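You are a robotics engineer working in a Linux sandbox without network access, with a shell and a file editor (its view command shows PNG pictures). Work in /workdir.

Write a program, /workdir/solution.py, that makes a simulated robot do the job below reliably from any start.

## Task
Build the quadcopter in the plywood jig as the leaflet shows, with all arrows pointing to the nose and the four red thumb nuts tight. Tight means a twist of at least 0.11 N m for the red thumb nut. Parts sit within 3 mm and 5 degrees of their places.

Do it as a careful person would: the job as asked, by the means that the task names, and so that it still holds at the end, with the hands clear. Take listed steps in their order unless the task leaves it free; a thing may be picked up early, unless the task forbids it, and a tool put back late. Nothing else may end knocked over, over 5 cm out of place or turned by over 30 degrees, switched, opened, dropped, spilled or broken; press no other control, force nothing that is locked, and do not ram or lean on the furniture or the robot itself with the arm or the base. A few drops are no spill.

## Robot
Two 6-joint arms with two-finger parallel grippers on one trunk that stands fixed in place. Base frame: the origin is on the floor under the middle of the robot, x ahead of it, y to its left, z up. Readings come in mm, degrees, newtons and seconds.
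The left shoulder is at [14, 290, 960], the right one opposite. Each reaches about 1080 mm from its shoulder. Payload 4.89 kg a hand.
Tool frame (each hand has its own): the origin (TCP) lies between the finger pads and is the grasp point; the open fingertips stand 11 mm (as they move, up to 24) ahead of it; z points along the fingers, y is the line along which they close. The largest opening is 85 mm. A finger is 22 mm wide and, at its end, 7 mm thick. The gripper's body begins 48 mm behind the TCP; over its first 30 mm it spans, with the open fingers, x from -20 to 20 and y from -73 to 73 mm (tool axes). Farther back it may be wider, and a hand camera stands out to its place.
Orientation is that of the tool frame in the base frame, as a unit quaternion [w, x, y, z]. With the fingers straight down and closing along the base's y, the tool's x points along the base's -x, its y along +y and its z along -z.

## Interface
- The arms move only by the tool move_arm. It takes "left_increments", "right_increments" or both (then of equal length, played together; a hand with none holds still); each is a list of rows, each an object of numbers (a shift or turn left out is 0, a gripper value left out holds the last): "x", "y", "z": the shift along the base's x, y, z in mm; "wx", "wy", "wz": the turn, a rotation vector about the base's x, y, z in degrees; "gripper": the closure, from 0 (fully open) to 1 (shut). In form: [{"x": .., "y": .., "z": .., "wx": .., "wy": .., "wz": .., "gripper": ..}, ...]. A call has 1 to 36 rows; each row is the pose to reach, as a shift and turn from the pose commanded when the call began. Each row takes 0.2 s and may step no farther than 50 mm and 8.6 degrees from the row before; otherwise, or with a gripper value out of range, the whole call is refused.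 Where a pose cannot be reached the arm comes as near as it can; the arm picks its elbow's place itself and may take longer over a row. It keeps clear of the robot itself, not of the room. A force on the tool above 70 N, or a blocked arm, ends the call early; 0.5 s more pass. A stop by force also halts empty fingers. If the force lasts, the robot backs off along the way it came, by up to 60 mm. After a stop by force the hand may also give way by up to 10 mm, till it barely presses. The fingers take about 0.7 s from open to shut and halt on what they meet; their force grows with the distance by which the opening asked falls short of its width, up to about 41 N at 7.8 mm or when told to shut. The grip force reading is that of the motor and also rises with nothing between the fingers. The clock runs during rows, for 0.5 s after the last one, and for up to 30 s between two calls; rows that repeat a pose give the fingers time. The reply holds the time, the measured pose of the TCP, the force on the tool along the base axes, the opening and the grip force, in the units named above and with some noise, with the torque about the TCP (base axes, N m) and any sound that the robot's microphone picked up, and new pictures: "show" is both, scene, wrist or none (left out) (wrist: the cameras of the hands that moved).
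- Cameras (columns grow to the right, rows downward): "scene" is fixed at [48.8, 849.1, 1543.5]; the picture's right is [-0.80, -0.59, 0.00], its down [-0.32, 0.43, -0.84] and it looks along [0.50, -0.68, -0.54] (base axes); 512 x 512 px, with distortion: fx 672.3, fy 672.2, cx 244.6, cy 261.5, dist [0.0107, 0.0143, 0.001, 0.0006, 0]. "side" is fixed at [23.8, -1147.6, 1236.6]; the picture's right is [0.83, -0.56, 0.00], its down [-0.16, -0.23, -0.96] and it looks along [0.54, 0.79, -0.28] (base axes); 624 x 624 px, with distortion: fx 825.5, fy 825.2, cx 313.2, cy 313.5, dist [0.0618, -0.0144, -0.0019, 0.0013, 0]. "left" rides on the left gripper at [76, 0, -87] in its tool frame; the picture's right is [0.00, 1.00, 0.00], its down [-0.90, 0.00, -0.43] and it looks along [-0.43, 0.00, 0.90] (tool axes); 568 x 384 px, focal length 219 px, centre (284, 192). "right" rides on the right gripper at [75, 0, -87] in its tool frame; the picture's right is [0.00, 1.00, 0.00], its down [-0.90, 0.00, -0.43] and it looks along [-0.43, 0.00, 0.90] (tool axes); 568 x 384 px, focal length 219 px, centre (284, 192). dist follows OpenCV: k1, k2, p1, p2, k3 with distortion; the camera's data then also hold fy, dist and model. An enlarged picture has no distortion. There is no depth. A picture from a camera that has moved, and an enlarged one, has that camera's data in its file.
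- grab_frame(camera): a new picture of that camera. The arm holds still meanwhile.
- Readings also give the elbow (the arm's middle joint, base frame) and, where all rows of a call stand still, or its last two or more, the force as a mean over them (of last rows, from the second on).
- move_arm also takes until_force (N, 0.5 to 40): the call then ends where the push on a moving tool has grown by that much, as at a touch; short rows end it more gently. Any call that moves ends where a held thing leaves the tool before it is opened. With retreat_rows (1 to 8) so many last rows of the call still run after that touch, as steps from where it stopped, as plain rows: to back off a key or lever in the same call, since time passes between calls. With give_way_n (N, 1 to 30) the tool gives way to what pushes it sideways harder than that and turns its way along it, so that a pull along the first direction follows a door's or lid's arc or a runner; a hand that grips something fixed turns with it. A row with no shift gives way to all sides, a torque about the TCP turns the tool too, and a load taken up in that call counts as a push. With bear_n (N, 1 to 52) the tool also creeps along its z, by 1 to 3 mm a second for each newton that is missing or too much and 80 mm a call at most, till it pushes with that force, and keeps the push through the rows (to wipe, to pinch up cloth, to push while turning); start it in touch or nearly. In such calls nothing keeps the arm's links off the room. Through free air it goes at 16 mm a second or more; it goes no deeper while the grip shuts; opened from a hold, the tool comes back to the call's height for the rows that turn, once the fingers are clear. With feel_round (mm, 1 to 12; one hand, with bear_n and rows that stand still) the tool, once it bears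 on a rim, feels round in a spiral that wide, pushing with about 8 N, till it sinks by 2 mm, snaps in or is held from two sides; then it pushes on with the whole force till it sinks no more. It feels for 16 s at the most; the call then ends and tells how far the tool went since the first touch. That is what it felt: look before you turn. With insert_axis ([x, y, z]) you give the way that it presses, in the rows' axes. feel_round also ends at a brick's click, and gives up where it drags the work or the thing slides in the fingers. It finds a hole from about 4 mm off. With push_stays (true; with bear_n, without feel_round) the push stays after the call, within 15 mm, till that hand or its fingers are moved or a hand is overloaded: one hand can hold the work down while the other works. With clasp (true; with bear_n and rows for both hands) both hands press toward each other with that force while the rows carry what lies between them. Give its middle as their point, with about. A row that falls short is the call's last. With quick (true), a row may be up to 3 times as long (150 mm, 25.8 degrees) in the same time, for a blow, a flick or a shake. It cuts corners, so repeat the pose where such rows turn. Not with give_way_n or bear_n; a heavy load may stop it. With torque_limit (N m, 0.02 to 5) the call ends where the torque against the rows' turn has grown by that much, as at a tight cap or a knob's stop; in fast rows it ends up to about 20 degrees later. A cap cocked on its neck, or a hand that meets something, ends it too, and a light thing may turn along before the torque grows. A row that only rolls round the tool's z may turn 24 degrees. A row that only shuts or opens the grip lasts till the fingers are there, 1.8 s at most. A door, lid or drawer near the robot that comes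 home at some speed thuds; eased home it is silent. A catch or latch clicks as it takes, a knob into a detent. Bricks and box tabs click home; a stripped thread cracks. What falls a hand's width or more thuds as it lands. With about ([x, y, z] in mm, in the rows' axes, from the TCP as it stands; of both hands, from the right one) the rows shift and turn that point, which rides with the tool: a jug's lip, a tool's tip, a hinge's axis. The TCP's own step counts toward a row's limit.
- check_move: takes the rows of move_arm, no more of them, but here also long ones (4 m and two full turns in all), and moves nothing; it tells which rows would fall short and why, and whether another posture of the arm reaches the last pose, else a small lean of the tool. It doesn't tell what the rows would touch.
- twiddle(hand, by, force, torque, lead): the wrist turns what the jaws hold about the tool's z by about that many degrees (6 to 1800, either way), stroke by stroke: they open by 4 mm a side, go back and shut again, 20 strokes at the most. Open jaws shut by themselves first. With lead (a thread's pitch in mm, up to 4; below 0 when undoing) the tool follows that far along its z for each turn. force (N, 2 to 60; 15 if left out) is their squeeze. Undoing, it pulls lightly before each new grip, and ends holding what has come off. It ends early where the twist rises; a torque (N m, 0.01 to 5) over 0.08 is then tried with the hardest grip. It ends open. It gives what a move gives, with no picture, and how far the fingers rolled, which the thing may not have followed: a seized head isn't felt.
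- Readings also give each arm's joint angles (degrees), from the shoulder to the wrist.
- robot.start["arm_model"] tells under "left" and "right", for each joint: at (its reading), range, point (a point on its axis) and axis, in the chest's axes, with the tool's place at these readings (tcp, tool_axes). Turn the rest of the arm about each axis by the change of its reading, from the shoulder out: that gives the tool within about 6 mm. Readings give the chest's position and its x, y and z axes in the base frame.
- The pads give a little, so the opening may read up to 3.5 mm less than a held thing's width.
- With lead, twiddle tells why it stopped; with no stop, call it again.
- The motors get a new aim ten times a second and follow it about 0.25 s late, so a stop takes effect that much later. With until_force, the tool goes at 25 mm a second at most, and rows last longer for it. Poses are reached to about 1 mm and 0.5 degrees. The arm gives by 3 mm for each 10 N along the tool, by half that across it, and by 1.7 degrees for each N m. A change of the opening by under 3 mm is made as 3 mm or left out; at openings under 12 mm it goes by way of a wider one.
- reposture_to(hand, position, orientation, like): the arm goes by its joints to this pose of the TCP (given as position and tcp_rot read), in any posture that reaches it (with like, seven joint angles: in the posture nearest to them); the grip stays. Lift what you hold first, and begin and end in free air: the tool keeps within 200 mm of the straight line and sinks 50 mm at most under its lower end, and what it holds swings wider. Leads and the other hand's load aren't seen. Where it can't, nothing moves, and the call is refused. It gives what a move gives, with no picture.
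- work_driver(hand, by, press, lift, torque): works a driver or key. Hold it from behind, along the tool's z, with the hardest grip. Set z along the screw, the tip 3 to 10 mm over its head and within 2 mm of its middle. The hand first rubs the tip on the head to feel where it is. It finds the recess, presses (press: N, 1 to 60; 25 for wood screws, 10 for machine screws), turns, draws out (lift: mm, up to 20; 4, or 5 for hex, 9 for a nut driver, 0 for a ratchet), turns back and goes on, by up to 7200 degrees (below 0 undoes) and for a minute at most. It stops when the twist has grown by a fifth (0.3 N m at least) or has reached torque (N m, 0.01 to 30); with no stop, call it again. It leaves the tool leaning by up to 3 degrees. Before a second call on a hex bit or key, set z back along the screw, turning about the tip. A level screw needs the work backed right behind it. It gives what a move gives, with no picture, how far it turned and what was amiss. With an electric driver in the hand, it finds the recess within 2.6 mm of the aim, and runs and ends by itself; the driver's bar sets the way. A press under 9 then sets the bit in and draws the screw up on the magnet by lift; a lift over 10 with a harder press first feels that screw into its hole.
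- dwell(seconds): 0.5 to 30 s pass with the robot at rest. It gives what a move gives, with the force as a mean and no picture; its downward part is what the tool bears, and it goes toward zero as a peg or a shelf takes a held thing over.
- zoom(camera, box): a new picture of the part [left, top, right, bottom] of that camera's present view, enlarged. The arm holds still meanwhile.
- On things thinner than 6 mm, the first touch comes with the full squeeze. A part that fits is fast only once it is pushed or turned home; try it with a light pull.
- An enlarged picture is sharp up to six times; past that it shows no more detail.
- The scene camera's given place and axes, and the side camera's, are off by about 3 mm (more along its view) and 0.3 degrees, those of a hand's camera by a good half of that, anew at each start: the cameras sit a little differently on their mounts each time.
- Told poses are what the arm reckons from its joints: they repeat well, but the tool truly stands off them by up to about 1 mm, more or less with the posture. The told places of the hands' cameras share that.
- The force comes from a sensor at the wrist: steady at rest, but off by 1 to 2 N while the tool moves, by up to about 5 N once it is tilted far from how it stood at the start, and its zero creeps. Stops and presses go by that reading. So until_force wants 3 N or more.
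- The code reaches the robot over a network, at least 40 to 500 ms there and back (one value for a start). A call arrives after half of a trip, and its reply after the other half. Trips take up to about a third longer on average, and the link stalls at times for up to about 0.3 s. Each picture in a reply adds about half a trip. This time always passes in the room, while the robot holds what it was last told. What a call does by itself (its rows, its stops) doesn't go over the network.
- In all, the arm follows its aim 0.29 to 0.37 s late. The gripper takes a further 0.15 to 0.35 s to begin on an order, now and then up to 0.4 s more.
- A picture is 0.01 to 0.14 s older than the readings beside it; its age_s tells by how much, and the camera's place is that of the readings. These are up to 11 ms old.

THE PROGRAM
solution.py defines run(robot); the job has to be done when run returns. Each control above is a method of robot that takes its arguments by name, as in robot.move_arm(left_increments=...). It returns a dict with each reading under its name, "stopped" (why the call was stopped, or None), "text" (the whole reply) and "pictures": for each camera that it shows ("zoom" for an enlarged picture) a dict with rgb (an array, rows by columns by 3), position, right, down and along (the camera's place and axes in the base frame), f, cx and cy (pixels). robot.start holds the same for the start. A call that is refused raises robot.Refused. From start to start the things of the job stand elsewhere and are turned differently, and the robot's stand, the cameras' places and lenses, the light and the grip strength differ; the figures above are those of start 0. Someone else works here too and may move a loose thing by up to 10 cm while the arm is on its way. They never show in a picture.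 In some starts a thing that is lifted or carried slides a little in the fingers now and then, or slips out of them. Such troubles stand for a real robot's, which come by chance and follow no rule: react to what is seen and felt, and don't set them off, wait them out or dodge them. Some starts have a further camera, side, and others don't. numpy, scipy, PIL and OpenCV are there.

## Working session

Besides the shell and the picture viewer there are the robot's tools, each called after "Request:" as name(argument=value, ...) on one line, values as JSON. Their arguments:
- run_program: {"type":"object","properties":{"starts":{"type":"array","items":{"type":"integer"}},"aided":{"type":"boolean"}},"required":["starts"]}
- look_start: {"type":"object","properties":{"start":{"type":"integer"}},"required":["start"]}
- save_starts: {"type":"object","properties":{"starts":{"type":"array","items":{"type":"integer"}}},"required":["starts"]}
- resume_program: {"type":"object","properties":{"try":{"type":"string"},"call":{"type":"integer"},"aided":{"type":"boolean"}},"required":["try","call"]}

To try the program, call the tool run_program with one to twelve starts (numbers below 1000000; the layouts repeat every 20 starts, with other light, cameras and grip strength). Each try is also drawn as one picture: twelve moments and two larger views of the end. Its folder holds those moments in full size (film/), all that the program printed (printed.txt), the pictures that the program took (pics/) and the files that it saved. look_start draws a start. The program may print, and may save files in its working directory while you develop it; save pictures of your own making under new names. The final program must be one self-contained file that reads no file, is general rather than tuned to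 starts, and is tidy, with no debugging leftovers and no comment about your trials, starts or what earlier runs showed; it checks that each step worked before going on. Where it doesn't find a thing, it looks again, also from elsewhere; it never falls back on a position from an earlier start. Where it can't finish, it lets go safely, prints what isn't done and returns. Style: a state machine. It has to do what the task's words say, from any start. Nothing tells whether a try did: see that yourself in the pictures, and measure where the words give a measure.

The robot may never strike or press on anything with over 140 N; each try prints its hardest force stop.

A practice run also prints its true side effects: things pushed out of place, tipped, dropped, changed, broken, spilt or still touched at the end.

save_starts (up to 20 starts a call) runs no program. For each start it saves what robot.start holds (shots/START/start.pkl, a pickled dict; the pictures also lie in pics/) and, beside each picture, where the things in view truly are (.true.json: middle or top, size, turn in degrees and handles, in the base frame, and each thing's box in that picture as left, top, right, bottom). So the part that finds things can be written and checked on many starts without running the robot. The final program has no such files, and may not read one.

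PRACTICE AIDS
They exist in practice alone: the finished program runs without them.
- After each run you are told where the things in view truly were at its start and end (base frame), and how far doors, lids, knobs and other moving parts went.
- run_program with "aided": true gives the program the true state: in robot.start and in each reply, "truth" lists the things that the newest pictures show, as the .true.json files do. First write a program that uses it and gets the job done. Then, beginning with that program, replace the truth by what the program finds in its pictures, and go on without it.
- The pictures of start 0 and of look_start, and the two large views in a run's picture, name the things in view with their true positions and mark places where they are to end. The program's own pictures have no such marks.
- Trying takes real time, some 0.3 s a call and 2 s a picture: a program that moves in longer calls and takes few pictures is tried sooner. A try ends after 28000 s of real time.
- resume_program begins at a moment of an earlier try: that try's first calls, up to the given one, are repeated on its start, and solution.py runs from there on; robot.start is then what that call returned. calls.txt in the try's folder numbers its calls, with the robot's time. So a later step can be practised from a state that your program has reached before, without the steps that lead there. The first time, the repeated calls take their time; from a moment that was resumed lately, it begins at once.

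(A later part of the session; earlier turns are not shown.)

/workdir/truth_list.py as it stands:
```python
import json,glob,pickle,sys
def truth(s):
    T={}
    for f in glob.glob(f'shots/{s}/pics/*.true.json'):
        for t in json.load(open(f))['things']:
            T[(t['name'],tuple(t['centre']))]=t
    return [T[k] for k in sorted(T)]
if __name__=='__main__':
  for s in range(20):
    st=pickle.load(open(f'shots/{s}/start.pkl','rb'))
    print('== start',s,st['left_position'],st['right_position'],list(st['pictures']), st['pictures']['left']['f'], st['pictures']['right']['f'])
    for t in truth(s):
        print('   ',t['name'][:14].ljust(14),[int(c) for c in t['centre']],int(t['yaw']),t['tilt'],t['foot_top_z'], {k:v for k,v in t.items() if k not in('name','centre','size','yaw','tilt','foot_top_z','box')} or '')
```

View /workdir/v/scenes0.png

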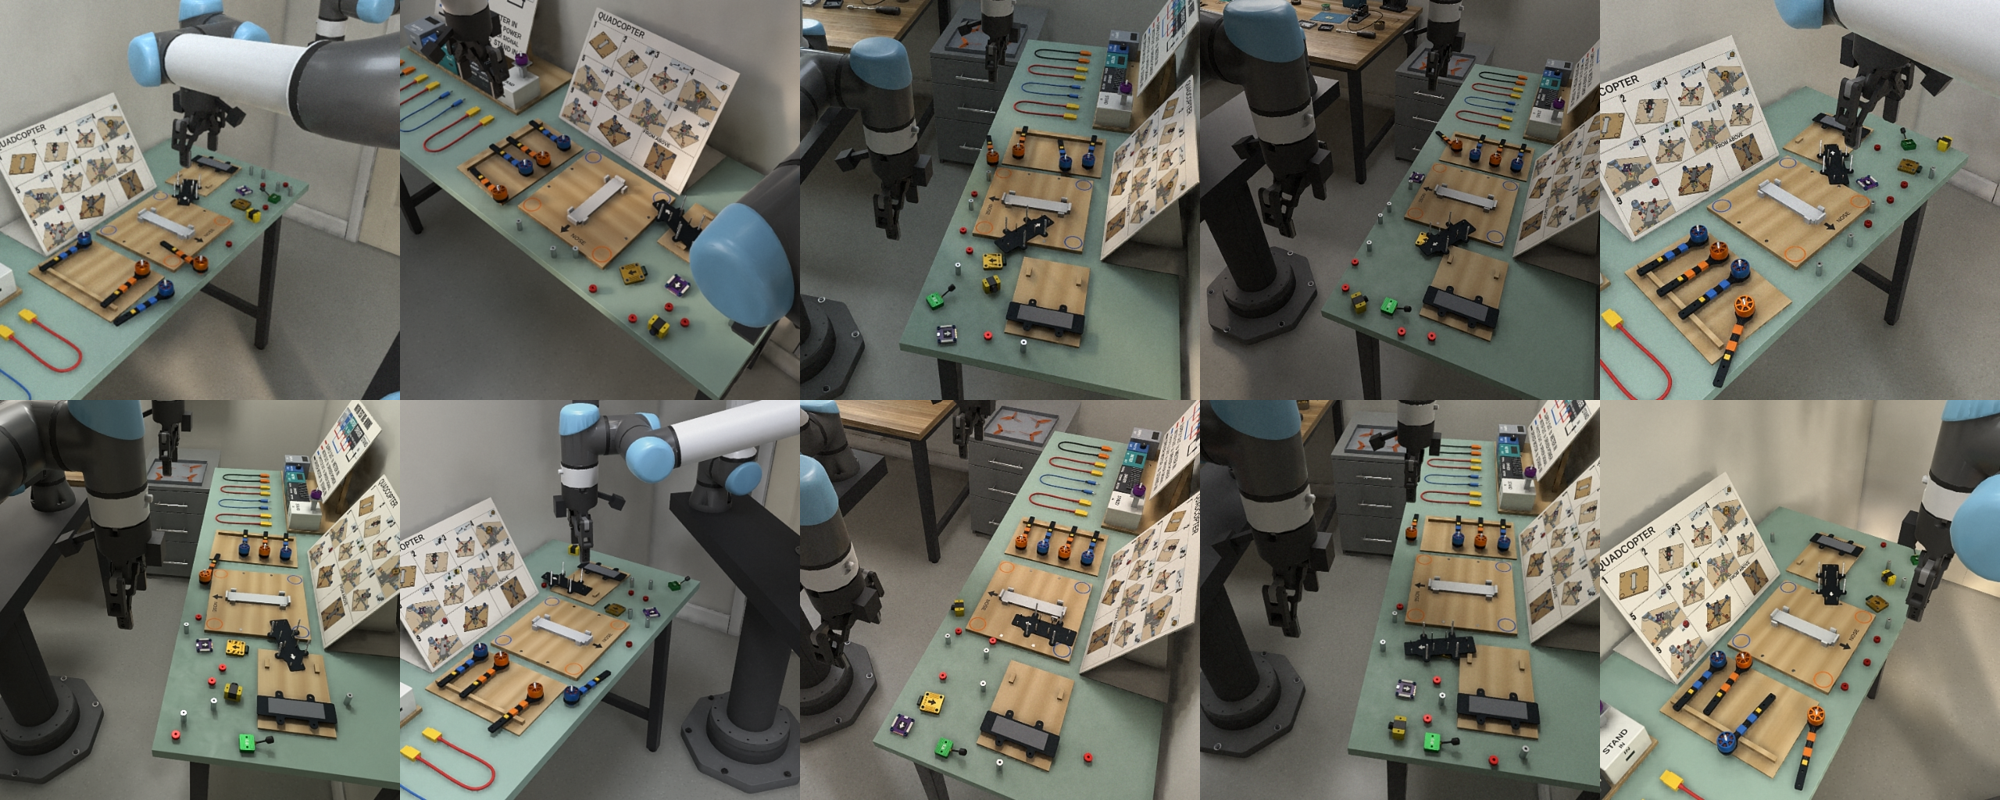

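```bash
cd /workdir; python3 truth_list.py | tail -n +222
```

```text
== start 13 [562.9, 324.7, 1045.6] [593.8, -245.6, 1083.7] ['scene', 'right', 'left', 'side'] 219.4 219.4
    battery deck   [863, -253, 756] -90 0 [754.0, 759.0] 
    blue motor arm [742, 363, 771] -65 0 [746.0, 797.0] 
    blue motor arm [896, 281, 769] 87 2 [741.0, 798.0] 
    camera pod     [752, -360, 752] 44 0 [740.0, 765.0] 
    flight control [1000, -135, 744] 174 0 [740.0, 749.0] 
    frame spacer   [618, 90, 755] 178 0 [740.0, 770.0] 
    frame spacer   [627, -336, 755] 110 0 [740.0, 770.0] 
    frame spacer   [630, -178, 755] 150 0 [740.0, 770.0] 
    frame spacer   [843, -66, 755] -48 0 [740.0, 770.0] 
    orange motor a [648, 269, 766] 103 1 [740.0, 792.0] 
    orange motor a [829, 327, 771] -91 0 [746.0, 797.0] 
    red thumb nut  [648, -73, 746] -20 0 [740.0, 752.0] 
    red thumb nut  [698, -355, 746] -11 0 [740.0, 752.0] 
    speed controll [723, -139, 745] -45 0 [740.0, 751.0] 
    stud plate     [851, 143, 776] 89 0 [752.0, 801.0] 
    video transmit [723, -290, 756] -100 0 [740.0, 771.0] 
== start 14 [600.9, 214.3, 1072.8] [542.5, -368.3, 997.6] ['scene', 'right', 'left', 'side'] 219.4 219.4
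    battery deck   [894, -250, 756] -91 0 [754.0, 759.0] 
    blue motor arm [765, 327, 771] -89 0 [746.0, 797.0] 
    blue motor arm [894, 327, 771] -92 0 [746.0, 797.0] 
    camera pod     [748, -330, 752] -164 0 [740.0, 765.0] 
    flight control [635, -183, 745] -29 0 [740.0, 749.0] 
    frame spacer   [614, -246, 755] -2 0 [740.0, 770.0] 
    frame spacer   [639, -333, 755] 1 0 [740.0, 770.0] 
    frame spacer   [639, -118, 755] -152 0 [740.0, 770.0] 
    frame spacer   [673, -82, 755] 114 0 [740.0, 770.0] 
    orange motor a [633, 365, 761] -94 5 [729.0, 793.0] 
    orange motor a [829, 327, 771] -91 0 [746.0, 797.0] 
    red thumb nut  [620, -81, 746] -171 0 [740.0, 752.0] 
    red thumb nut  [636, 116, 746] 99 0 [740.0, 752.0] 
    speed controll [735, -98, 745] -107 0 [740.0, 751.0] 
    stud plate     [824, -131, 778] -92 2 [751.0, 805.0] 
    video transmit [758, -271, 756] -81 0 [740.0, 771.0] 
== start 15 [693.6, 330.5, 1015.0] [516.5, -217.0, 990.7] ['scene', 'right', 'left', 'side'] 219.4 219.4
    battery deck   [537, -117, 756] -135 0 [754.0, 759.0] 
    blue motor arm [869, 427, 771] 69 0 [746.0, 797.0] 
    blue motor arm [960, 302, 771] -135 0 [746.0, 797.0] 
    camera pod     [454, -33, 752] -142 0 [740.0, 765.0] 
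    flight control [504, 30, 745] -135 0 [740.0, 749.0] 
    frame spacer   [346, 3, 755] -16 0 [740.0, 770.0] 
    frame spacer   [511, 119, 755] 66 0 [740.0, 770.0] 
    frame spacer   [517, 229, 755] -23 0 [740.0, 770.0] 
    frame spacer   [705, -132, 755] -109 0 [740.0, 770.0] 
    orange motor a [778, 438, 767] -122 5 [735.0, 799.0] 
    orange motor a [913, 346, 771] -134 0 [746.0, 797.0] 
    red thumb nut  [486, 169, 746] -61 0 [740.0, 752.0] 
    red thumb nut  [590, 255, 746] 60 0 [740.0, 752.0] 
    speed controll [556, 69, 745] -141 0 [740.0, 751.0] 
    stud plate     [649, -2, 774] 123 3 [746.0, 803.0] 
    video transmit [390, -52, 756] 45 0 [740.0, 771.0] 
== start 16 [595.9, 204.5, 1019.1] [659.3, -336.3, 1070.2] ['scene', 'right', 'left', 'side'] 219.4 219.4
    battery deck   [863, -303, 756] -90 0 [754.0, 759.0] 
    blue motor arm [757, 296, 771] -85 0 [746.0, 797.0] 
    blue motor arm [887, 304, 771] -88 0 [746.0, 797.0] 
    camera pod     [662, -307, 752] -154 0 [740.0, 765.0] 
    flight control [619, -32, 744] 123 0 [740.0, 749.0] 
    frame spacer   [617, 50, 755] -38 0 [740.0, 770.0] 
    frame spacer   [629, 93, 755] 174 0 [740.0, 770.0] 
    frame spacer   [706, -334, 755] 1 0 [740.0, 770.0] 
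    frame spacer   [966, -280, 755] 135 0 [740.0, 770.0] 
    orange motor a [692, 291, 771] -84 0 [746.0, 797.0] 
    orange motor a [821, 300, 771] -87 0 [746.0, 797.0] 
    red thumb nut  [609, 136, 746] -118 0 [740.0, 752.0] 
    red thumb nut  [645, -156, 746] 141 0 [740.0, 752.0] 
    speed controll [721, -204, 745] -70 0 [740.0, 751.0] 
    stud plate     [804, -163, 778] -144 1 [752.0, 805.0] 
    video transmit [781, -390, 756] 93 0 [740.0, 771.0] 
== start 17 [604.8, 116.8, 996.2] [647.2, -405.9, 1027.6] ['scene', 'right', 'left', 'side'] 219.4 219.4
    battery deck   [882, -309, 756] -83 0 [754.0, 759.0] 
    blue motor arm [765, 277, 771] -89 0 [746.0, 797.0] 
    blue motor arm [902, 261, 771] -98 0 [746.0, 797.0] 
    camera pod     [730, -226, 752] -62 0 [740.0, 765.0] 
    flight control [637, -233, 744] 157 0 [740.0, 749.0] 
    frame spacer   [724, -294, 755] 28 0 [740.0, 770.0] 
    frame spacer   [749, -161, 755] -117 0 [740.0, 770.0] 
    frame spacer   [842, -395, 755] 146 0 [740.0, 770.0] 
    frame spacer   [922, 92, 755] 83 0 [740.0, 770.0] 
    orange motor a [684, 184, 769] 112 2 [741.0, 798.0] 
    orange motor a [829, 277, 771] -91 0 [746.0, 797.0] 
    red thumb nut  [633, -355, 746] -151 0 [740.0, 752.0] 
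    red thumb nut  [905, -394, 746] 152 0 [740.0, 752.0] 
    speed controll [681, -138, 745] -47 0 [740.0, 751.0] 
    stud plate     [852, -170, 777] 165 9 [745.0, 809.0] 
    video transmit [727, -364, 756] 12 0 [740.0, 771.0] 
== start 18 [681.4, 255.5, 1017.7] [647.9, -291.1, 1013.1] ['scene', 'right', 'left', 'side'] 219.4 219.4
    battery deck   [874, -292, 756] -88 0 [754.0, 759.0] 
    blue motor arm [748, 329, 771] -86 0 [746.0, 797.0] 
    blue motor arm [878, 335, 771] -89 0 [746.0, 797.0] 
    camera pod     [741, -229, 752] 2 0 [740.0, 765.0] 
    flight control [617, 126, 745] -154 0 [740.0, 749.0] 
    frame spacer   [631, -233, 755] 150 0 [740.0, 770.0] 
    frame spacer   [648, -1, 755] 87 0 [740.0, 770.0] 
    frame spacer   [663, -222, 755] -57 0 [740.0, 770.0] 
    frame spacer   [730, -163, 755] -68 0 [740.0, 770.0] 
    orange motor a [646, 280, 762] -71 5 [730.0, 794.0] 
    orange motor a [813, 332, 771] -88 0 [746.0, 797.0] 
    red thumb nut  [649, -87, 746] 85 0 [740.0, 752.0] 
    red thumb nut  [887, -84, 746] -60 0 [740.0, 752.0] 
    speed controll [658, -148, 745] -141 0 [740.0, 751.0] 
    stud plate     [752, -19, 776] -177 0 [752.0, 801.0] 
    video transmit [743, -293, 756] -80 0 [740.0, 771.0] 
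== start 19 [645.8, 238.9, 1026.5] [581.2, -242.6, 1061.8] ['scene', 'right', 'left', 'side'] 219.4 219.4
    battery deck   [922, -263, 756] -87 0 [754.0, 759.0] 
    blue motor arm [781, 400, 771] -43 0 [746.0, 797.0] 
    blue motor arm [944, 327, 771] -92 0 [746.0, 797.0] 
    camera pod     [662, -25, 752] -136 0 [740.0, 765.0] 
    flight control [751, -178, 745] -70 0 [740.0, 749.0] 
    frame spacer   [667, 124, 755] 30 0 [740.0, 770.0] 
    frame spacer   [681, -108, 755] 112 0 [740.0, 770.0] 
    frame spacer   [803, -229, 755] -153 0 [740.0, 770.0] 
    frame spacer   [845, -343, 755] -117 0 [740.0, 770.0] 
    orange motor a [666, 276, 761] -87 5 [729.0, 793.0] 
    orange motor a [879, 327, 771] -91 0 [746.0, 797.0] 
    red thumb nut  [799, -275, 746] -117 0 [740.0, 752.0] 
    red thumb nut  [1036, -101, 746] 0 0 [740.0, 752.0] 
    speed controll [743, -100, 745] -70 0 [740.0, 751.0] 
    stud plate     [841, 12, 776] -108 0 [752.0, 801.0] 
    video transmit [727, -292, 756] -128 0 [740.0, 771.0] 
```

View /workdir/v/scenes1.png

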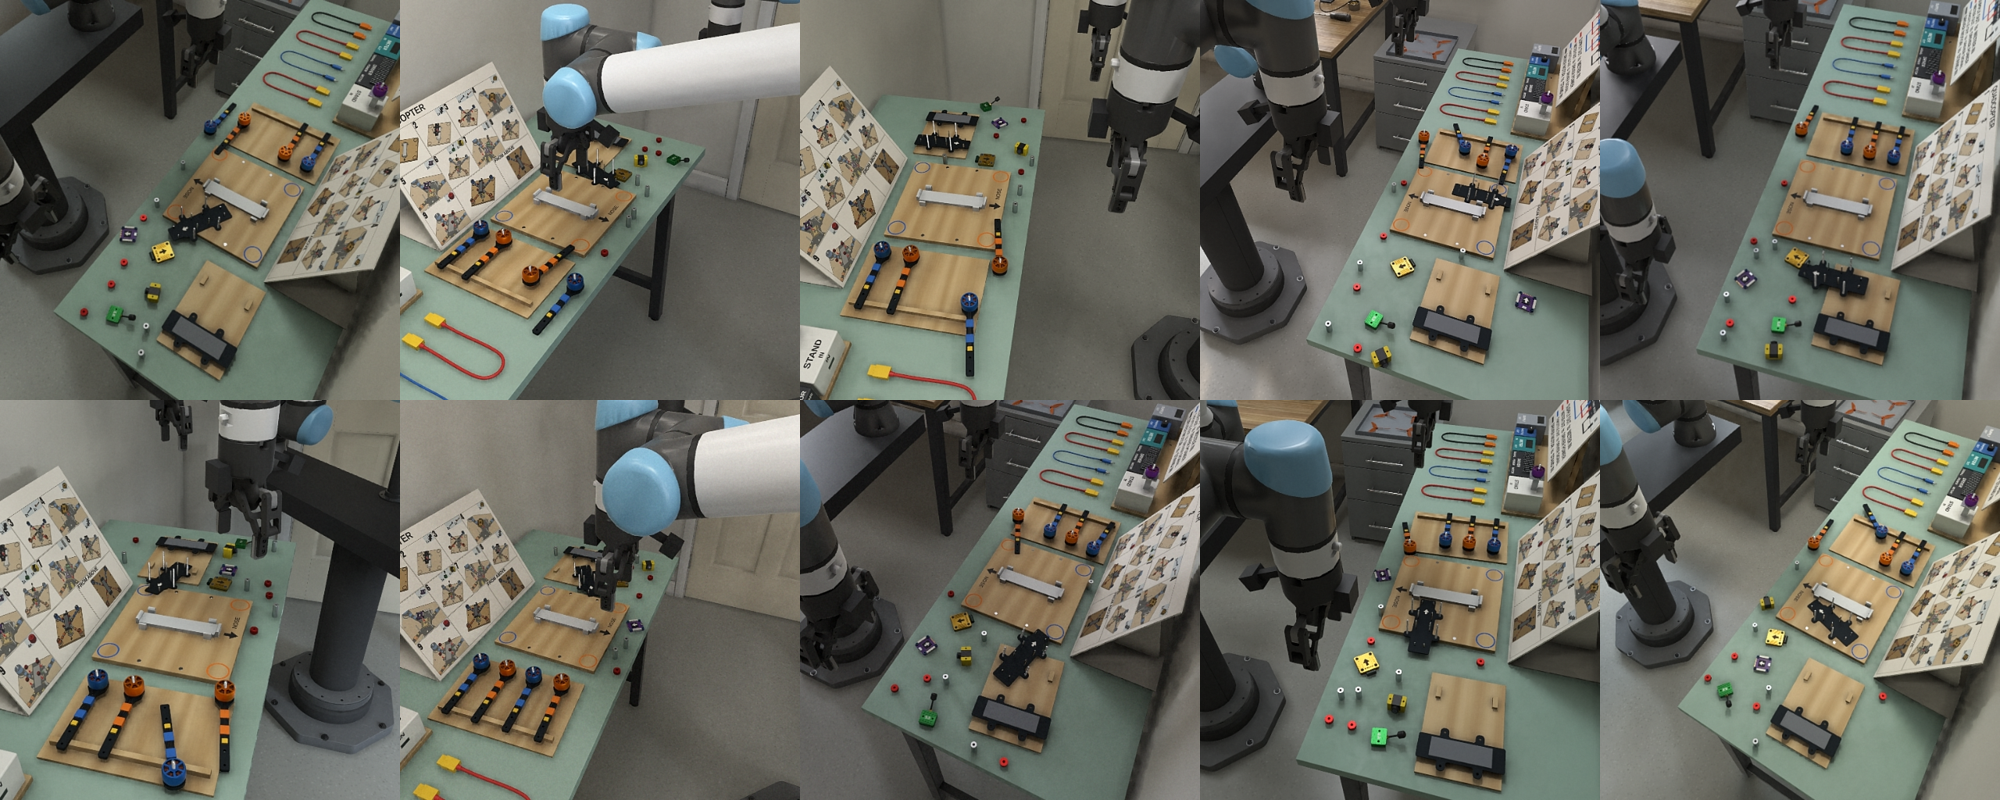

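```bash
cd /workdir; cat > solution.py <<'E'
import numpy as np, json, pickle
from PIL import Image
def run(robot):
    print(json.dumps(robot.start.get('truth'),indent=0)[:6000])
    # leaflet in scene, start 1
    for i,box in enumerate([[200,5,445,250],[230,15,340,125],[320,55,430,165],[215,60,325,170],[305,110,415,220],[200,110,310,220],[280,150,390,260]]):
        r=robot.zoom(camera='scene',box=box)
        p=r['pictures']['zoom']
        print({k:(v.shape if k=='rgb' else v) for k,v in p.items()})
        print(r['text'])
        print(r.keys())
E
```

```text
(no output)
```

Request:
run_program(starts=[1], aided=true)

```text
start 1: the program ran to its end; ended at 5 s after 7 calls; force stops 0; side effects: none; picture: runs/003_start1/film.png
truly, at the start (base frame, mm): stud plate middle [854.0, -52.0, 777.0], turned 162.0 degrees; orange motor arm middle [652.0, 361.0, 767.0], turned -99.0 degrees; orange motor arm middle [792.0, 370.0, 771.0], turned -91.0 degrees; blue motor arm middle [743.0, 380.0, 771.0], turned -92.0 degrees; blue motor arm middle [873.0, 374.0, 771.0], turned -95.0 degrees; battery deck middle [863.0, -203.0, 756.0], turned -90.0 degrees; speed controller middle [691.0, -54.0, 745.0], turned -123.0 degrees; flight controller middle [726.0, -138.0, 745.0], turned -90.0 degrees; camera pod middle [617.0, -165.0, 752.0], turned -90.0 degrees; video transmitter middle [829.0, -290.0, 756.0], turned -97.0 degrees; frame spacer middle [616.0, 211.0, 755.0], turned -14.0 degrees; frame spacer middle [614.0, 103.0, 755.0], turned 128.0 degrees; frame spacer middle [725.0, -263.0, 755.0], turned -166.0 degrees; frame spacer middle [644.0, 67.0, 755.0], turned 115.0 degrees; red thumb nut middle [605.0, -16.0, 746.0], turned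 -101.0 degrees; red thumb nut middle [606.0, -117.0, 746.0], turned -172.0 degrees
truly, at the end (base frame, mm): stud plate middle [854.0, -52.0, 777.0], turned 162.0 degrees; orange motor arm middle [652.0, 361.0, 767.0], turned -99.0 degrees; orange motor arm middle [792.0, 370.0, 771.0], turned -91.0 degrees; blue motor arm middle [743.0, 380.0, 771.0], turned -92.0 degrees; blue motor arm middle [873.0, 374.0, 771.0], turned -95.0 degrees; battery deck middle [863.0, -203.0, 756.0], turned -90.0 degrees; speed controller middle [691.0, -54.0, 745.0], turned -123.0 degrees; flight controller middle [726.0, -138.0, 745.0], turned -90.0 degrees; camera pod middle [617.0, -165.0, 752.0], turned -90.0 degrees; video transmitter middle [829.0, -290.0, 756.0], turned -97.0 degrees; frame spacer middle [616.0, 211.0, 755.0], turned -14.0 degrees; frame spacer middle [614.0, 103.0, 755.0], turned 128.0 degrees; frame spacer middle [725.0, -263.0, 755.0], turned -166.0 degrees; frame spacer middle [644.0, 67.0, 755.0], turned 115.0 degrees; red thumb nut middle [605.0, -16.0, 746.0], turned -101.0 degrees; red thumb nut middle [606.0, -117.0, 746.0], turned -172.0 degrees
', '2.09 times; it has an f, cx and cy of its own', 'truth', 'pictures'])
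{'position': array([ 207.4, -372.4, 1599.4]), 'right': array([ 0.6646, -0.7472,  0.    ]), 'down': array([-0.5553, -0.4939, -0.6691]), 'along': array([ 0.5   ,  0.4447, -0.7432]), 'f': 2939.0, 'cx': 68.1, 'cy': 1147.2, 'age_s': 0.032, 'rgb': (512, 512, 3)}
4.66 times; it has an f, cx and cy of its own
dict_keys(['stopped', 'text', '4.66 times; it has an f, cx and cy of its own', 'truth', 'pictures'])
{'position': array([ 207.4, -372.4, 1599.4]), 'right': array([ 0.6646, -0.7472,  0.    ]), 'down': array([-0.5553, -0.4939, -0.6691]), 'along': array([ 0.5   ,  0.4447, -0.7432]), 'f': 2939.0, 'cx': -350.2, 'cy': 960.8, 'age_s': 0.04, 'rgb': (512, 512, 3)}
4.66 times; it has an f, cx and cy of its own
dict_keys(['stopped', 'text', '4.66 times; it has an f, cx and cy of its own', 'truth', 'pictures'])
{'position': array([ 207.4, -372.4, 1599.4]), 'right': array([ 0.6646, -0.7472,  0.    ]), 'down': array([-0.5553, -0.4939, -0.6691]), 'along': array([ 0.5   ,  0.4447, -0.7432]), 'f': 2939.0, 'cx': 137.9, 'cy': 938.1, 'age_s': 0.051, 'rgb': (512, 512, 3)}
4.66 times; it has an f, cx and cy of its own
dict_keys(['stopped', 'text', '4.66 times; it has an f, cx and cy of its own', 'truth', 'pictures'])
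{'position': array([ 207.4, -372.4, 1599.4]), 'right': array([ 0.6646, -0.7472,  0.    ]), 'down': array([-0.5553, -0.4939, -0.6691]), 'along': array([ 0.5   ,  0.4447, -0.7432]), 'f': 2939.0, 'cx': -280.8, 'cy': 705.2, 'age_s': 0.053, 'rgb': (512, 512, 3)}
4.66 times; it has an f, cx and cy of its own
dict_keys(['stopped', 'text', '4.66 times; it has an f, cx and cy of its own', 'truth', 'pictures'])
{'position': array([ 207.4, -372.4, 1599.4]), 'right': array([ 0.6646, -0.7472,  0.    ]), 'down': array([-0.5553, -0.4939, -0.6691]), 'along': array([ 0.5   ,  0.4447, -0.7432]), 'f': 2936.7, 'cx': 207.7, 'cy': 705.0, 'age_s': 0.034, 'rgb': (512, 512, 3)}
4.65 times; it has an f, cx and cy of its own
dict_keys(['stopped', 'text', '4.65 times; it has an f, cx and cy of its own', 'truth', 'pictures'])
{'position': array([ 207.4, -372.4, 1599.4]), 'right': array([ 0.6646, -0.7472,  0.    ]), 'down': array([-0.5553, -0.4939, -0.6691]), 'along': array([ 0.5   ,  0.4447, -0.7432]), 'f': 2939.0, 'cx': -164.6, 'cy': 518.9, 'age_s': 0.045, 'rgb': (512, 512, 3)}
4.66 times; it has an f, cx and cy of its own
dict_keys(['stopped', 'text', '4.66 times; it has an f, cx and cy of its own', 'truth', 'pictures'])
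```

```bash
cd /workdir; ls runs/003_start1 runs/003_start1/*/; head -c 1500 runs/003_start1/printed.txt; cat runs/003_start1/calls.txt
```

```text
runs/003_start1:
calls.txt
film
film.png
pics
printed.txt
solution.py

runs/003_start1/film/:
00_0s.png
01_0s.png
02_0s.png
03_0s.png
04_0s.png
05_0s.png
06_5s.png
07_5s.png
08_5s.png
09_5s.png
10_5s.png
11_5s.png

runs/003_start1/pics/:
000_left.json
000_left.png
000_right.json
000_right.png
000_scene.json
000_scene.png
000_side.json
000_side.png
001_zoom.json
001_zoom.png
002_zoom.json
002_zoom.png
003_zoom.json
003_zoom.png
004_zoom.json
004_zoom.png
005_zoom.json
005_zoom.png
006_zoom.json
006_zoom.png
007_zoom.json
007_zoom.png
[
{
"name": "stud plate",
"centre": [
854.0,
-52.0,
777.0
],
"size": [
80.0,
156.0,
49.0
],
"yaw": 162.0,
"tilt": 8,
"foot_top_z": [
745.0,
809.0
]
},
{
"name": "orange motor arm",
"centre": [
652.0,
361.0,
767.0
],
"size": [
153.0,
34.0,
51.0
],
"yaw": -99.0,
"tilt": 5,
"foot_top_z": [
735.0,
799.0
]
},
{
"name": "orange motor arm",
"centre": [
792.0,
370.0,
771.0
],
"size": [
153.0,
34.0,
51.0
],
"yaw": -91.0,
"tilt": 0,
"foot_top_z": [
746.0,
797.0
]
},
{
"name": "blue motor arm",
"centre": [
743.0,
380.0,
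771.0
],
"size": [
153.0,
34.0,
51.0
],
"yaw": -92.0,
"tilt": 0,
"foot_top_z": [
746.0,
797.0
]
},
{
"name": "blue motor arm",
"centre": [
873.0,
374.0,
771.0
],
"size": [
153.0,
34.0,
51.0
],
"yaw": -95.0,
"tilt": 0,
"foot_top_z": [
746.0,
797.0
]
},
{
"name": "battery deck",
"centre": [
863.0,
-203.0,
756.0
],
"size": [
80.0,
156.0,
5.0
],
"yaw": -90.0,
"tilt": 0,
"foot_top_z": [
754.0,
759.0
]
},
{
"name": "speed controller",
"centre": [
691.0,
-54.0,
745.0
],
"size": [
43.0,
53.0,
11.0
],
"yaw": -123.0,
"tilt": 0,
"foot_top_z": [
740.0,
751.0
]
},
{
"name": "flight controller",
"centre": [
726.0,
-138.0,
745.0
],
"size": [
39.0,
39.0,
9.0
],
"yaw": -90.0,
"tilt": 0,
"foot_top_z": [
740.0,
749.0
]
},
{
"name": "camera pod",
"centre": [
617.0,
-165.0,
752.0
],
"size": [
35.0,
33.0,
25.0
],
"yaw": -90.0,
"tilt": 0,
"foot_top_z": [
740.0,
765.0
]
},
{
"name": "video transmitter",
"centre": [
829.0,
-290.0,
756.0
],
"size": [
32.0,
63.0,
31.0
],
"yaw": -97.0,
"tilt": 0,
"1 0.3 s zoom
2 0.9 s zoom
3 1.6 s zoom
4 2.3 s zoom
5 3.0 s zoom
6 3.6 s zoom
7 4.3 s zoom
```

View /workdir/runs/003_start1/film.png

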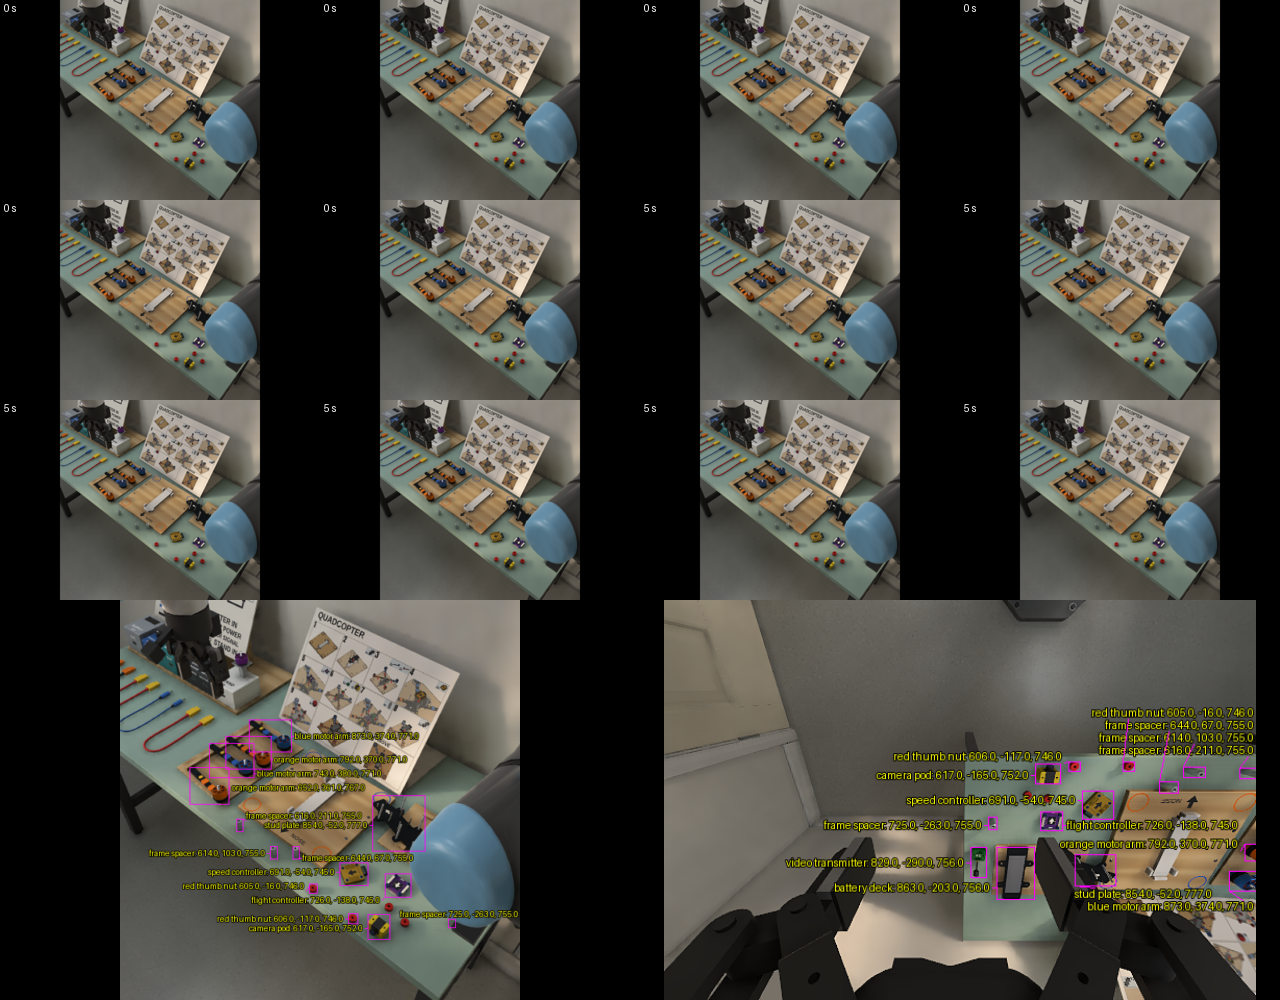

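```bash
cd /workdir; python3 -c "
from PIL import Image; import numpy as np
ims=[np.array(Image.open(f'runs/003_start1/pics/00{i}_zoom.png').convert('RGB')) for i in range(2,8)]
Image.fromarray(np.vstack([np.hstack(ims[:3]),np.hstack(ims[3:])])).save('v/leaf.png')"
```

```text
(no output)
```

View /workdir/v/leaf.png

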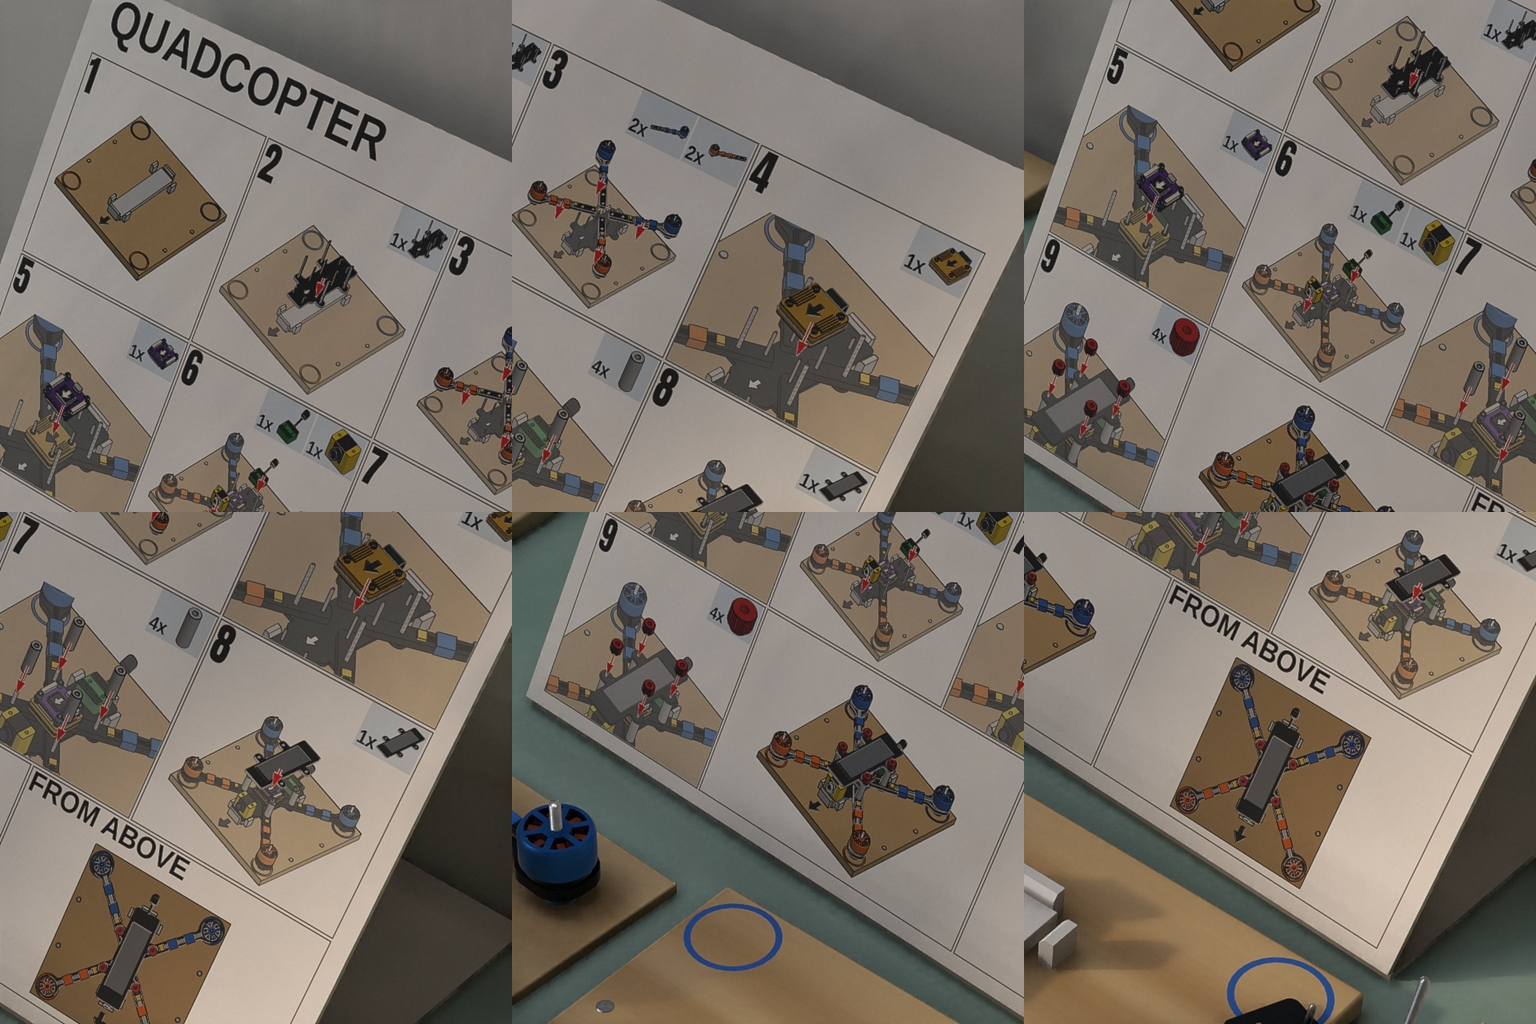

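```bash
mkdir -p /workdir/dev && cd /workdir/dev && cat > xlib.py <<'E'
import numpy as np, json, pickle, time
import cv2
from PIL import Image
from scipy.spatial.transform import Rotation as Rot
np.set_printoptions(precision=2, suppress=True, linewidth=160)
def qR(q): return Rot.from_quat([q[1],q[2],q[3],q[0]]).as_matrix()
def Rz(a): return Rot.from_euler('z',a,degrees=True).as_matrix()
def Ry(a): return Rot.from_euler('y',a,degrees=True).as_matrix()
def Rx(a): return Rot.from_euler('x',a,degrees=True).as_matrix()
DOWN=np.diag([-1.,1,-1])
def down(yaw=0,pitch=0): return Rz(yaw)@Ry(pitch)@DOWN
CAMP=np.array([75.5,0,-87.])
CAMA=np.array([-0.43,0,0.903])
class X:
    def __init__(s,robot):
        s.r=robot; s.last=robot.start; s.cmd={}; s.log=[]
        for h in('left','right'):
            s.cmd[h]=(np.array(s.last[h+'_position'],float),qR(s.last[h+'_tcp_rot']))
    def rows(s,h,p,R,step=45,turn=8):
        p0,R0=s.cmd[h]; d=np.array(p,float)-p0; w=Rot.from_matrix(R@R0.T).as_rotvec(degrees=True)
        n=max(1,int(np.ceil(max(np.linalg.norm(d)/step,np.linalg.norm(w)/turn))))
        return [dict(zip(('x','y','z','wx','wy','wz'),map(float,np.r_[d,w]*(i+1)/n))) for i in range(n)]
    def go(s,h,p,R=None,grip=None,step=45,hold=1,**kw):
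        if R is None: R=s.cmd[h][1]
        rows=s.rows(h,p,R,step)
        rows+= [dict(rows[-1]) for _ in range(hold)]
        if grip is not None:
            for r in rows: r['gripper']=grip
        s.last=s.r.move_arm(**{h+'_increments':rows},**kw)
        s.cmd[h]=(np.array(p,float),R)
        e=np.array(s.last[h+'_position'])-p
        if s.last['stopped'] or np.linalg.norm(e)>2: print('!!',h,p,e,s.last['stopped'],s.last['text'][-300:])
        return s.last
    def camto(s,h,target,dist,yaw,pitch):
        R=down(yaw,pitch)
        c=np.array(target,float)-dist*(R@CAMA)
        return s.go(h,c-R@CAMP,R)
    def cam(s,h):
        p=np.array(s.last[h+'_position']);R=qR(s.last[h+'_tcp_rot'])
        return p+R@CAMP, R@np.array([0,1.,0]), R@np.array([-.903,0,-.43]), R@CAMA
    def zoom(s,h,pt,size,name=None):
        c,r,d,a=s.cam(h); v=np.array(pt,float)-c; z=v@a
        u=284+219.4*(v@r)/z; w=192+219.4*(v@d)/z; hw=219.4*size/z/2
        box=[max(0,u-hw),max(0,w-hw),min(568,u+hw),min(384,w+hw)]
        rep=s.r.zoom(camera=h,box=[int(round(b)) for b in box])
        p=rep['pictures']['zoom']
        s.log.append(dict(name=name,hand=h,pic=p,pos=s.last[h+'_position'],rot=s.last[h+'_tcp_rot']))
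        return p
    def grab(s,h,name=None):
        rep=s.r.grab_frame(camera=h); p=rep['pictures'][h]
        s.log.append(dict(name=name,hand=h,pic=p,pos=s.last.get(h+'_position'),rot=s.last.get(h+'_tcp_rot')))
        return p
    def save(s): pickle.dump(s.log,open('log.pkl','wb'))
def T(robot,name):
    return [t for t in robot.start['truth'] if t['name']==name]
E
cat > e1.py <<'E'
def run(robot):
    x=X(robot)
    x.go('left',[500,450,1050],DOWN)
    # start 7: jig ~ (860,130)
    items=[('plate',[884,67,760],180),('esc',[712,-204,745],70),('fc',[682,-269,745],60),('vtx',[800,-282,750],80),('pod',[662,51,752],55),('deck',[913,-203,756],180),('spacer',[781,-52,755],50),('nut',[711,-137,746],40)]
    for n,c,sz in items:
        d=200 if sz>100 else 170
        for yaw,pitch in [(0,25),(0,-10),(70,0),(-70,0)]:
            if c[0]>870 and pitch>0: pitch=15
            x.camto('right',c,d,yaw,pitch)
            x.zoom('right',c,sz,n)
    x.save()
E
cat > mk.sh <<'E'
#!/bin/bash
cat /workdir/dev/xlib.py "$1" > /workdir/solution.py
E
chmod +x mk.sh; ./mk.sh e1.py
```

```text
(no output)
```

Request:
run_program(starts=[7], aided=true)

```text
start 7: the program ran to its end; ended at 99 s after 65 calls; force stops 0; side effects: none; picture: runs/004_start7/film.png
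truly, at the start (base frame, mm): stud plate middle [884.0, 67.0, 776.0], turned -92.0 degrees; orange motor arm middle [736.0, 388.0, 771.0], turned -87.0 degrees; orange motor arm middle [865.0, 391.0, 771.0], turned -90.0 degrees; blue motor arm middle [801.0, 389.0, 771.0], turned -88.0 degrees; blue motor arm middle [931.0, 392.0, 771.0], turned -91.0 degrees; battery deck middle [913.0, -203.0, 756.0], turned -90.0 degrees; speed controller middle [712.0, -204.0, 745.0], turned 98.0 degrees; flight controller middle [682.0, -269.0, 744.0], turned 1.0 degrees; camera pod middle [662.0, 51.0, 752.0], turned -64.0 degrees; video transmitter middle [800.0, -282.0, 756.0], turned -90.0 degrees; frame spacer middle [781.0, -52.0, 755.0], turned 62.0 degrees; frame spacer middle [806.0, -133.0, 755.0], turned 119.0 degrees; frame spacer middle [897.0, -276.0, 755.0], turned 1.0 degrees; frame spacer middle [682.0, -47.0, 755.0], turned -152.0 degrees; red thumb nut middle [693.0, -11.0, 746.0], turned 134.0 degrees; red thumb nut middle [711.0, -137.0, 746.0], turned 164.0 degrees
truly, at the end (base frame, mm): stud plate middle [884.0, 67.0, 776.0], turned -92.0 degrees; orange motor arm middle [736.0, 388.0, 771.0], turned -87.0 degrees; orange motor arm middle [865.0, 391.0, 771.0], turned -90.0 degrees; blue motor arm middle [801.0, 389.0, 771.0], turned -88.0 degrees; blue motor arm middle [931.0, 392.0, 771.0], turned -91.0 degrees; battery deck middle [913.0, -203.0, 756.0], turned -90.0 degrees; speed controller middle [712.0, -204.0, 745.0], turned 98.0 degrees; flight controller middle [682.0, -269.0, 744.0], turned 1.0 degrees; camera pod middle [662.0, 51.0, 752.0], turned -64.0 degrees; video transmitter middle [800.0, -282.0, 756.0], turned -90.0 degrees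; frame spacer middle [781.0, -52.0, 755.0], turned 62.0 degrees; frame spacer middle [806.0, -133.0, 755.0], turned 119.0 degrees; frame spacer middle [897.0, -276.0, 755.0], turned 1.0 degrees; frame spacer middle [682.0, -47.0, 755.0], turned -152.0 degrees; red thumb nut middle [693.0, -11.0, 746.0], turned 134.0 degrees; red thumb nut middle [711.0, -137.0, 746.0], turned 164.0 degrees
 -90.5   43.88] None : 85.2
right_finger_force: 0.0
right_joint angles: [13.4, 32.0, 0.0, 96.7, 142.9, 93.0, 13.0]
right_elbow: [277.9, -361.0, 1319.9]
right joints allow a turn about the tool's z of: [160.0, -180.0]
chest position: [0.1, 0.0, 959.9]
chest axes: [[1.0, -0.0001, 0.0], [0.0001, 1.0, 0.0], [0.0, 0.0, 1.0]]
!! right [781.82 -49.74 821.51] [-71.52 -89.86  44.89] None _width: 85.2
right_finger_force: 0.1
right_joint angles: [11.0, 35.5, 0.0, 85.6, 123.5, 86.1, -58.8]
right_elbow: [300.8, -366.0, 1306.1]
right joints allow a turn about the tool's z of: [230.0, -110.0]
chest position: [0.1, 0.0, 959.9]
chest axes: [[1.0, 0.0, 0.0], [0.0, 1.0, 0.0], [0.0, 0.0, 1.0]]
!! right [781.82 -54.26 821.51] [-71.32 -89.94  44.79] None ht_width: 85.2
right_finger_force: 0.1
right_joint angles: [13.6, 36.6, 0.0, 83.2, 120.7, 94.6, 83.4]
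right_elbow: [305.0, -352.9, 1301.0]
right joints allow a turn about the tool's z of: [90.0, -250.0]
chest position: [0.1, 0.0, 959.9]
chest axes: [[1.0, 0.0, 0.0], [0.0, 1.0, 0.0], [0.0, 0.0, 1.0]]
!! right [ 741.28 -137.    805.26] [-71.88 -90.1   44.94] None dth: 85.2
right_finger_force: 0.1
right_joint angles: [4.7, 38.7, 0.0, 78.7, 97.0, 88.2, 4.5]
right_elbow: [324.0, -391.1, 1292.1]
right joints allow a turn about the tool's z of: [170.0, -180.0]
chest position: [0.1, 0.0, 959.9]
chest axes: [[1.0, 0.0, 0.0001], [0.0, 1.0, 0.0], [-0.0001, 0.0, 1.0]]
!! right [ 701.81 -137.    811.92] [-71.61 -89.9   44.78] None h: 85.2
right_finger_force: 0.0
right_joint angles: [6.4, 22.6, 0.0, 114.3, 151.3, 91.4, 6.3]
right_elbow: [221.0, -395.1, 1351.7]
right joints allow a turn about the tool's z of: [160.0, -180.0]
chest position: [0.1, 0.0, 959.9]
chest axes: [[1.0, -0.0001, 0.0], [0.0001, 1.0, 0.0], [0.0, 0.0, 1.0]]
!! right [ 711.82 -134.74  812.51] [-72.02 -89.46  44.19] None _width: 85.2
right_finger_force: 0.0
right_joint angles: [4.3, 25.4, 0.0, 103.9, 131.1, 85.8, -65.7]
right_elbow: [242.1, -399.0, 1343.9]
right joints allow a turn about the tool's z of: [240.0, -110.0]
chest position: [0.1, 0.0, 959.9]
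chest axes: [[1.0, 0.0, 0.0], [0.0, 1.0, 0.0], [0.0, 0.0, 1.0]]
!! right [ 711.82 -139.26  812.51] [-71.62 -89.54  44.89] None ht_width: 85.2
right_finger_force: 0.1
right_joint angles: [7.3, 26.3, 0.0, 102.3, 129.8, 94.3, 77.3]
right_elbow: [245.9, -388.9, 1341.1]
right joints allow a turn about the tool's z of: [90.0, -250.0]
chest position: [0.1, 0.0, 959.9]
chest axes: [[1.0, 0.0, 0.0], [0.0, 1.0, 0.0], [0.0, 0.0, 1.0]]
```

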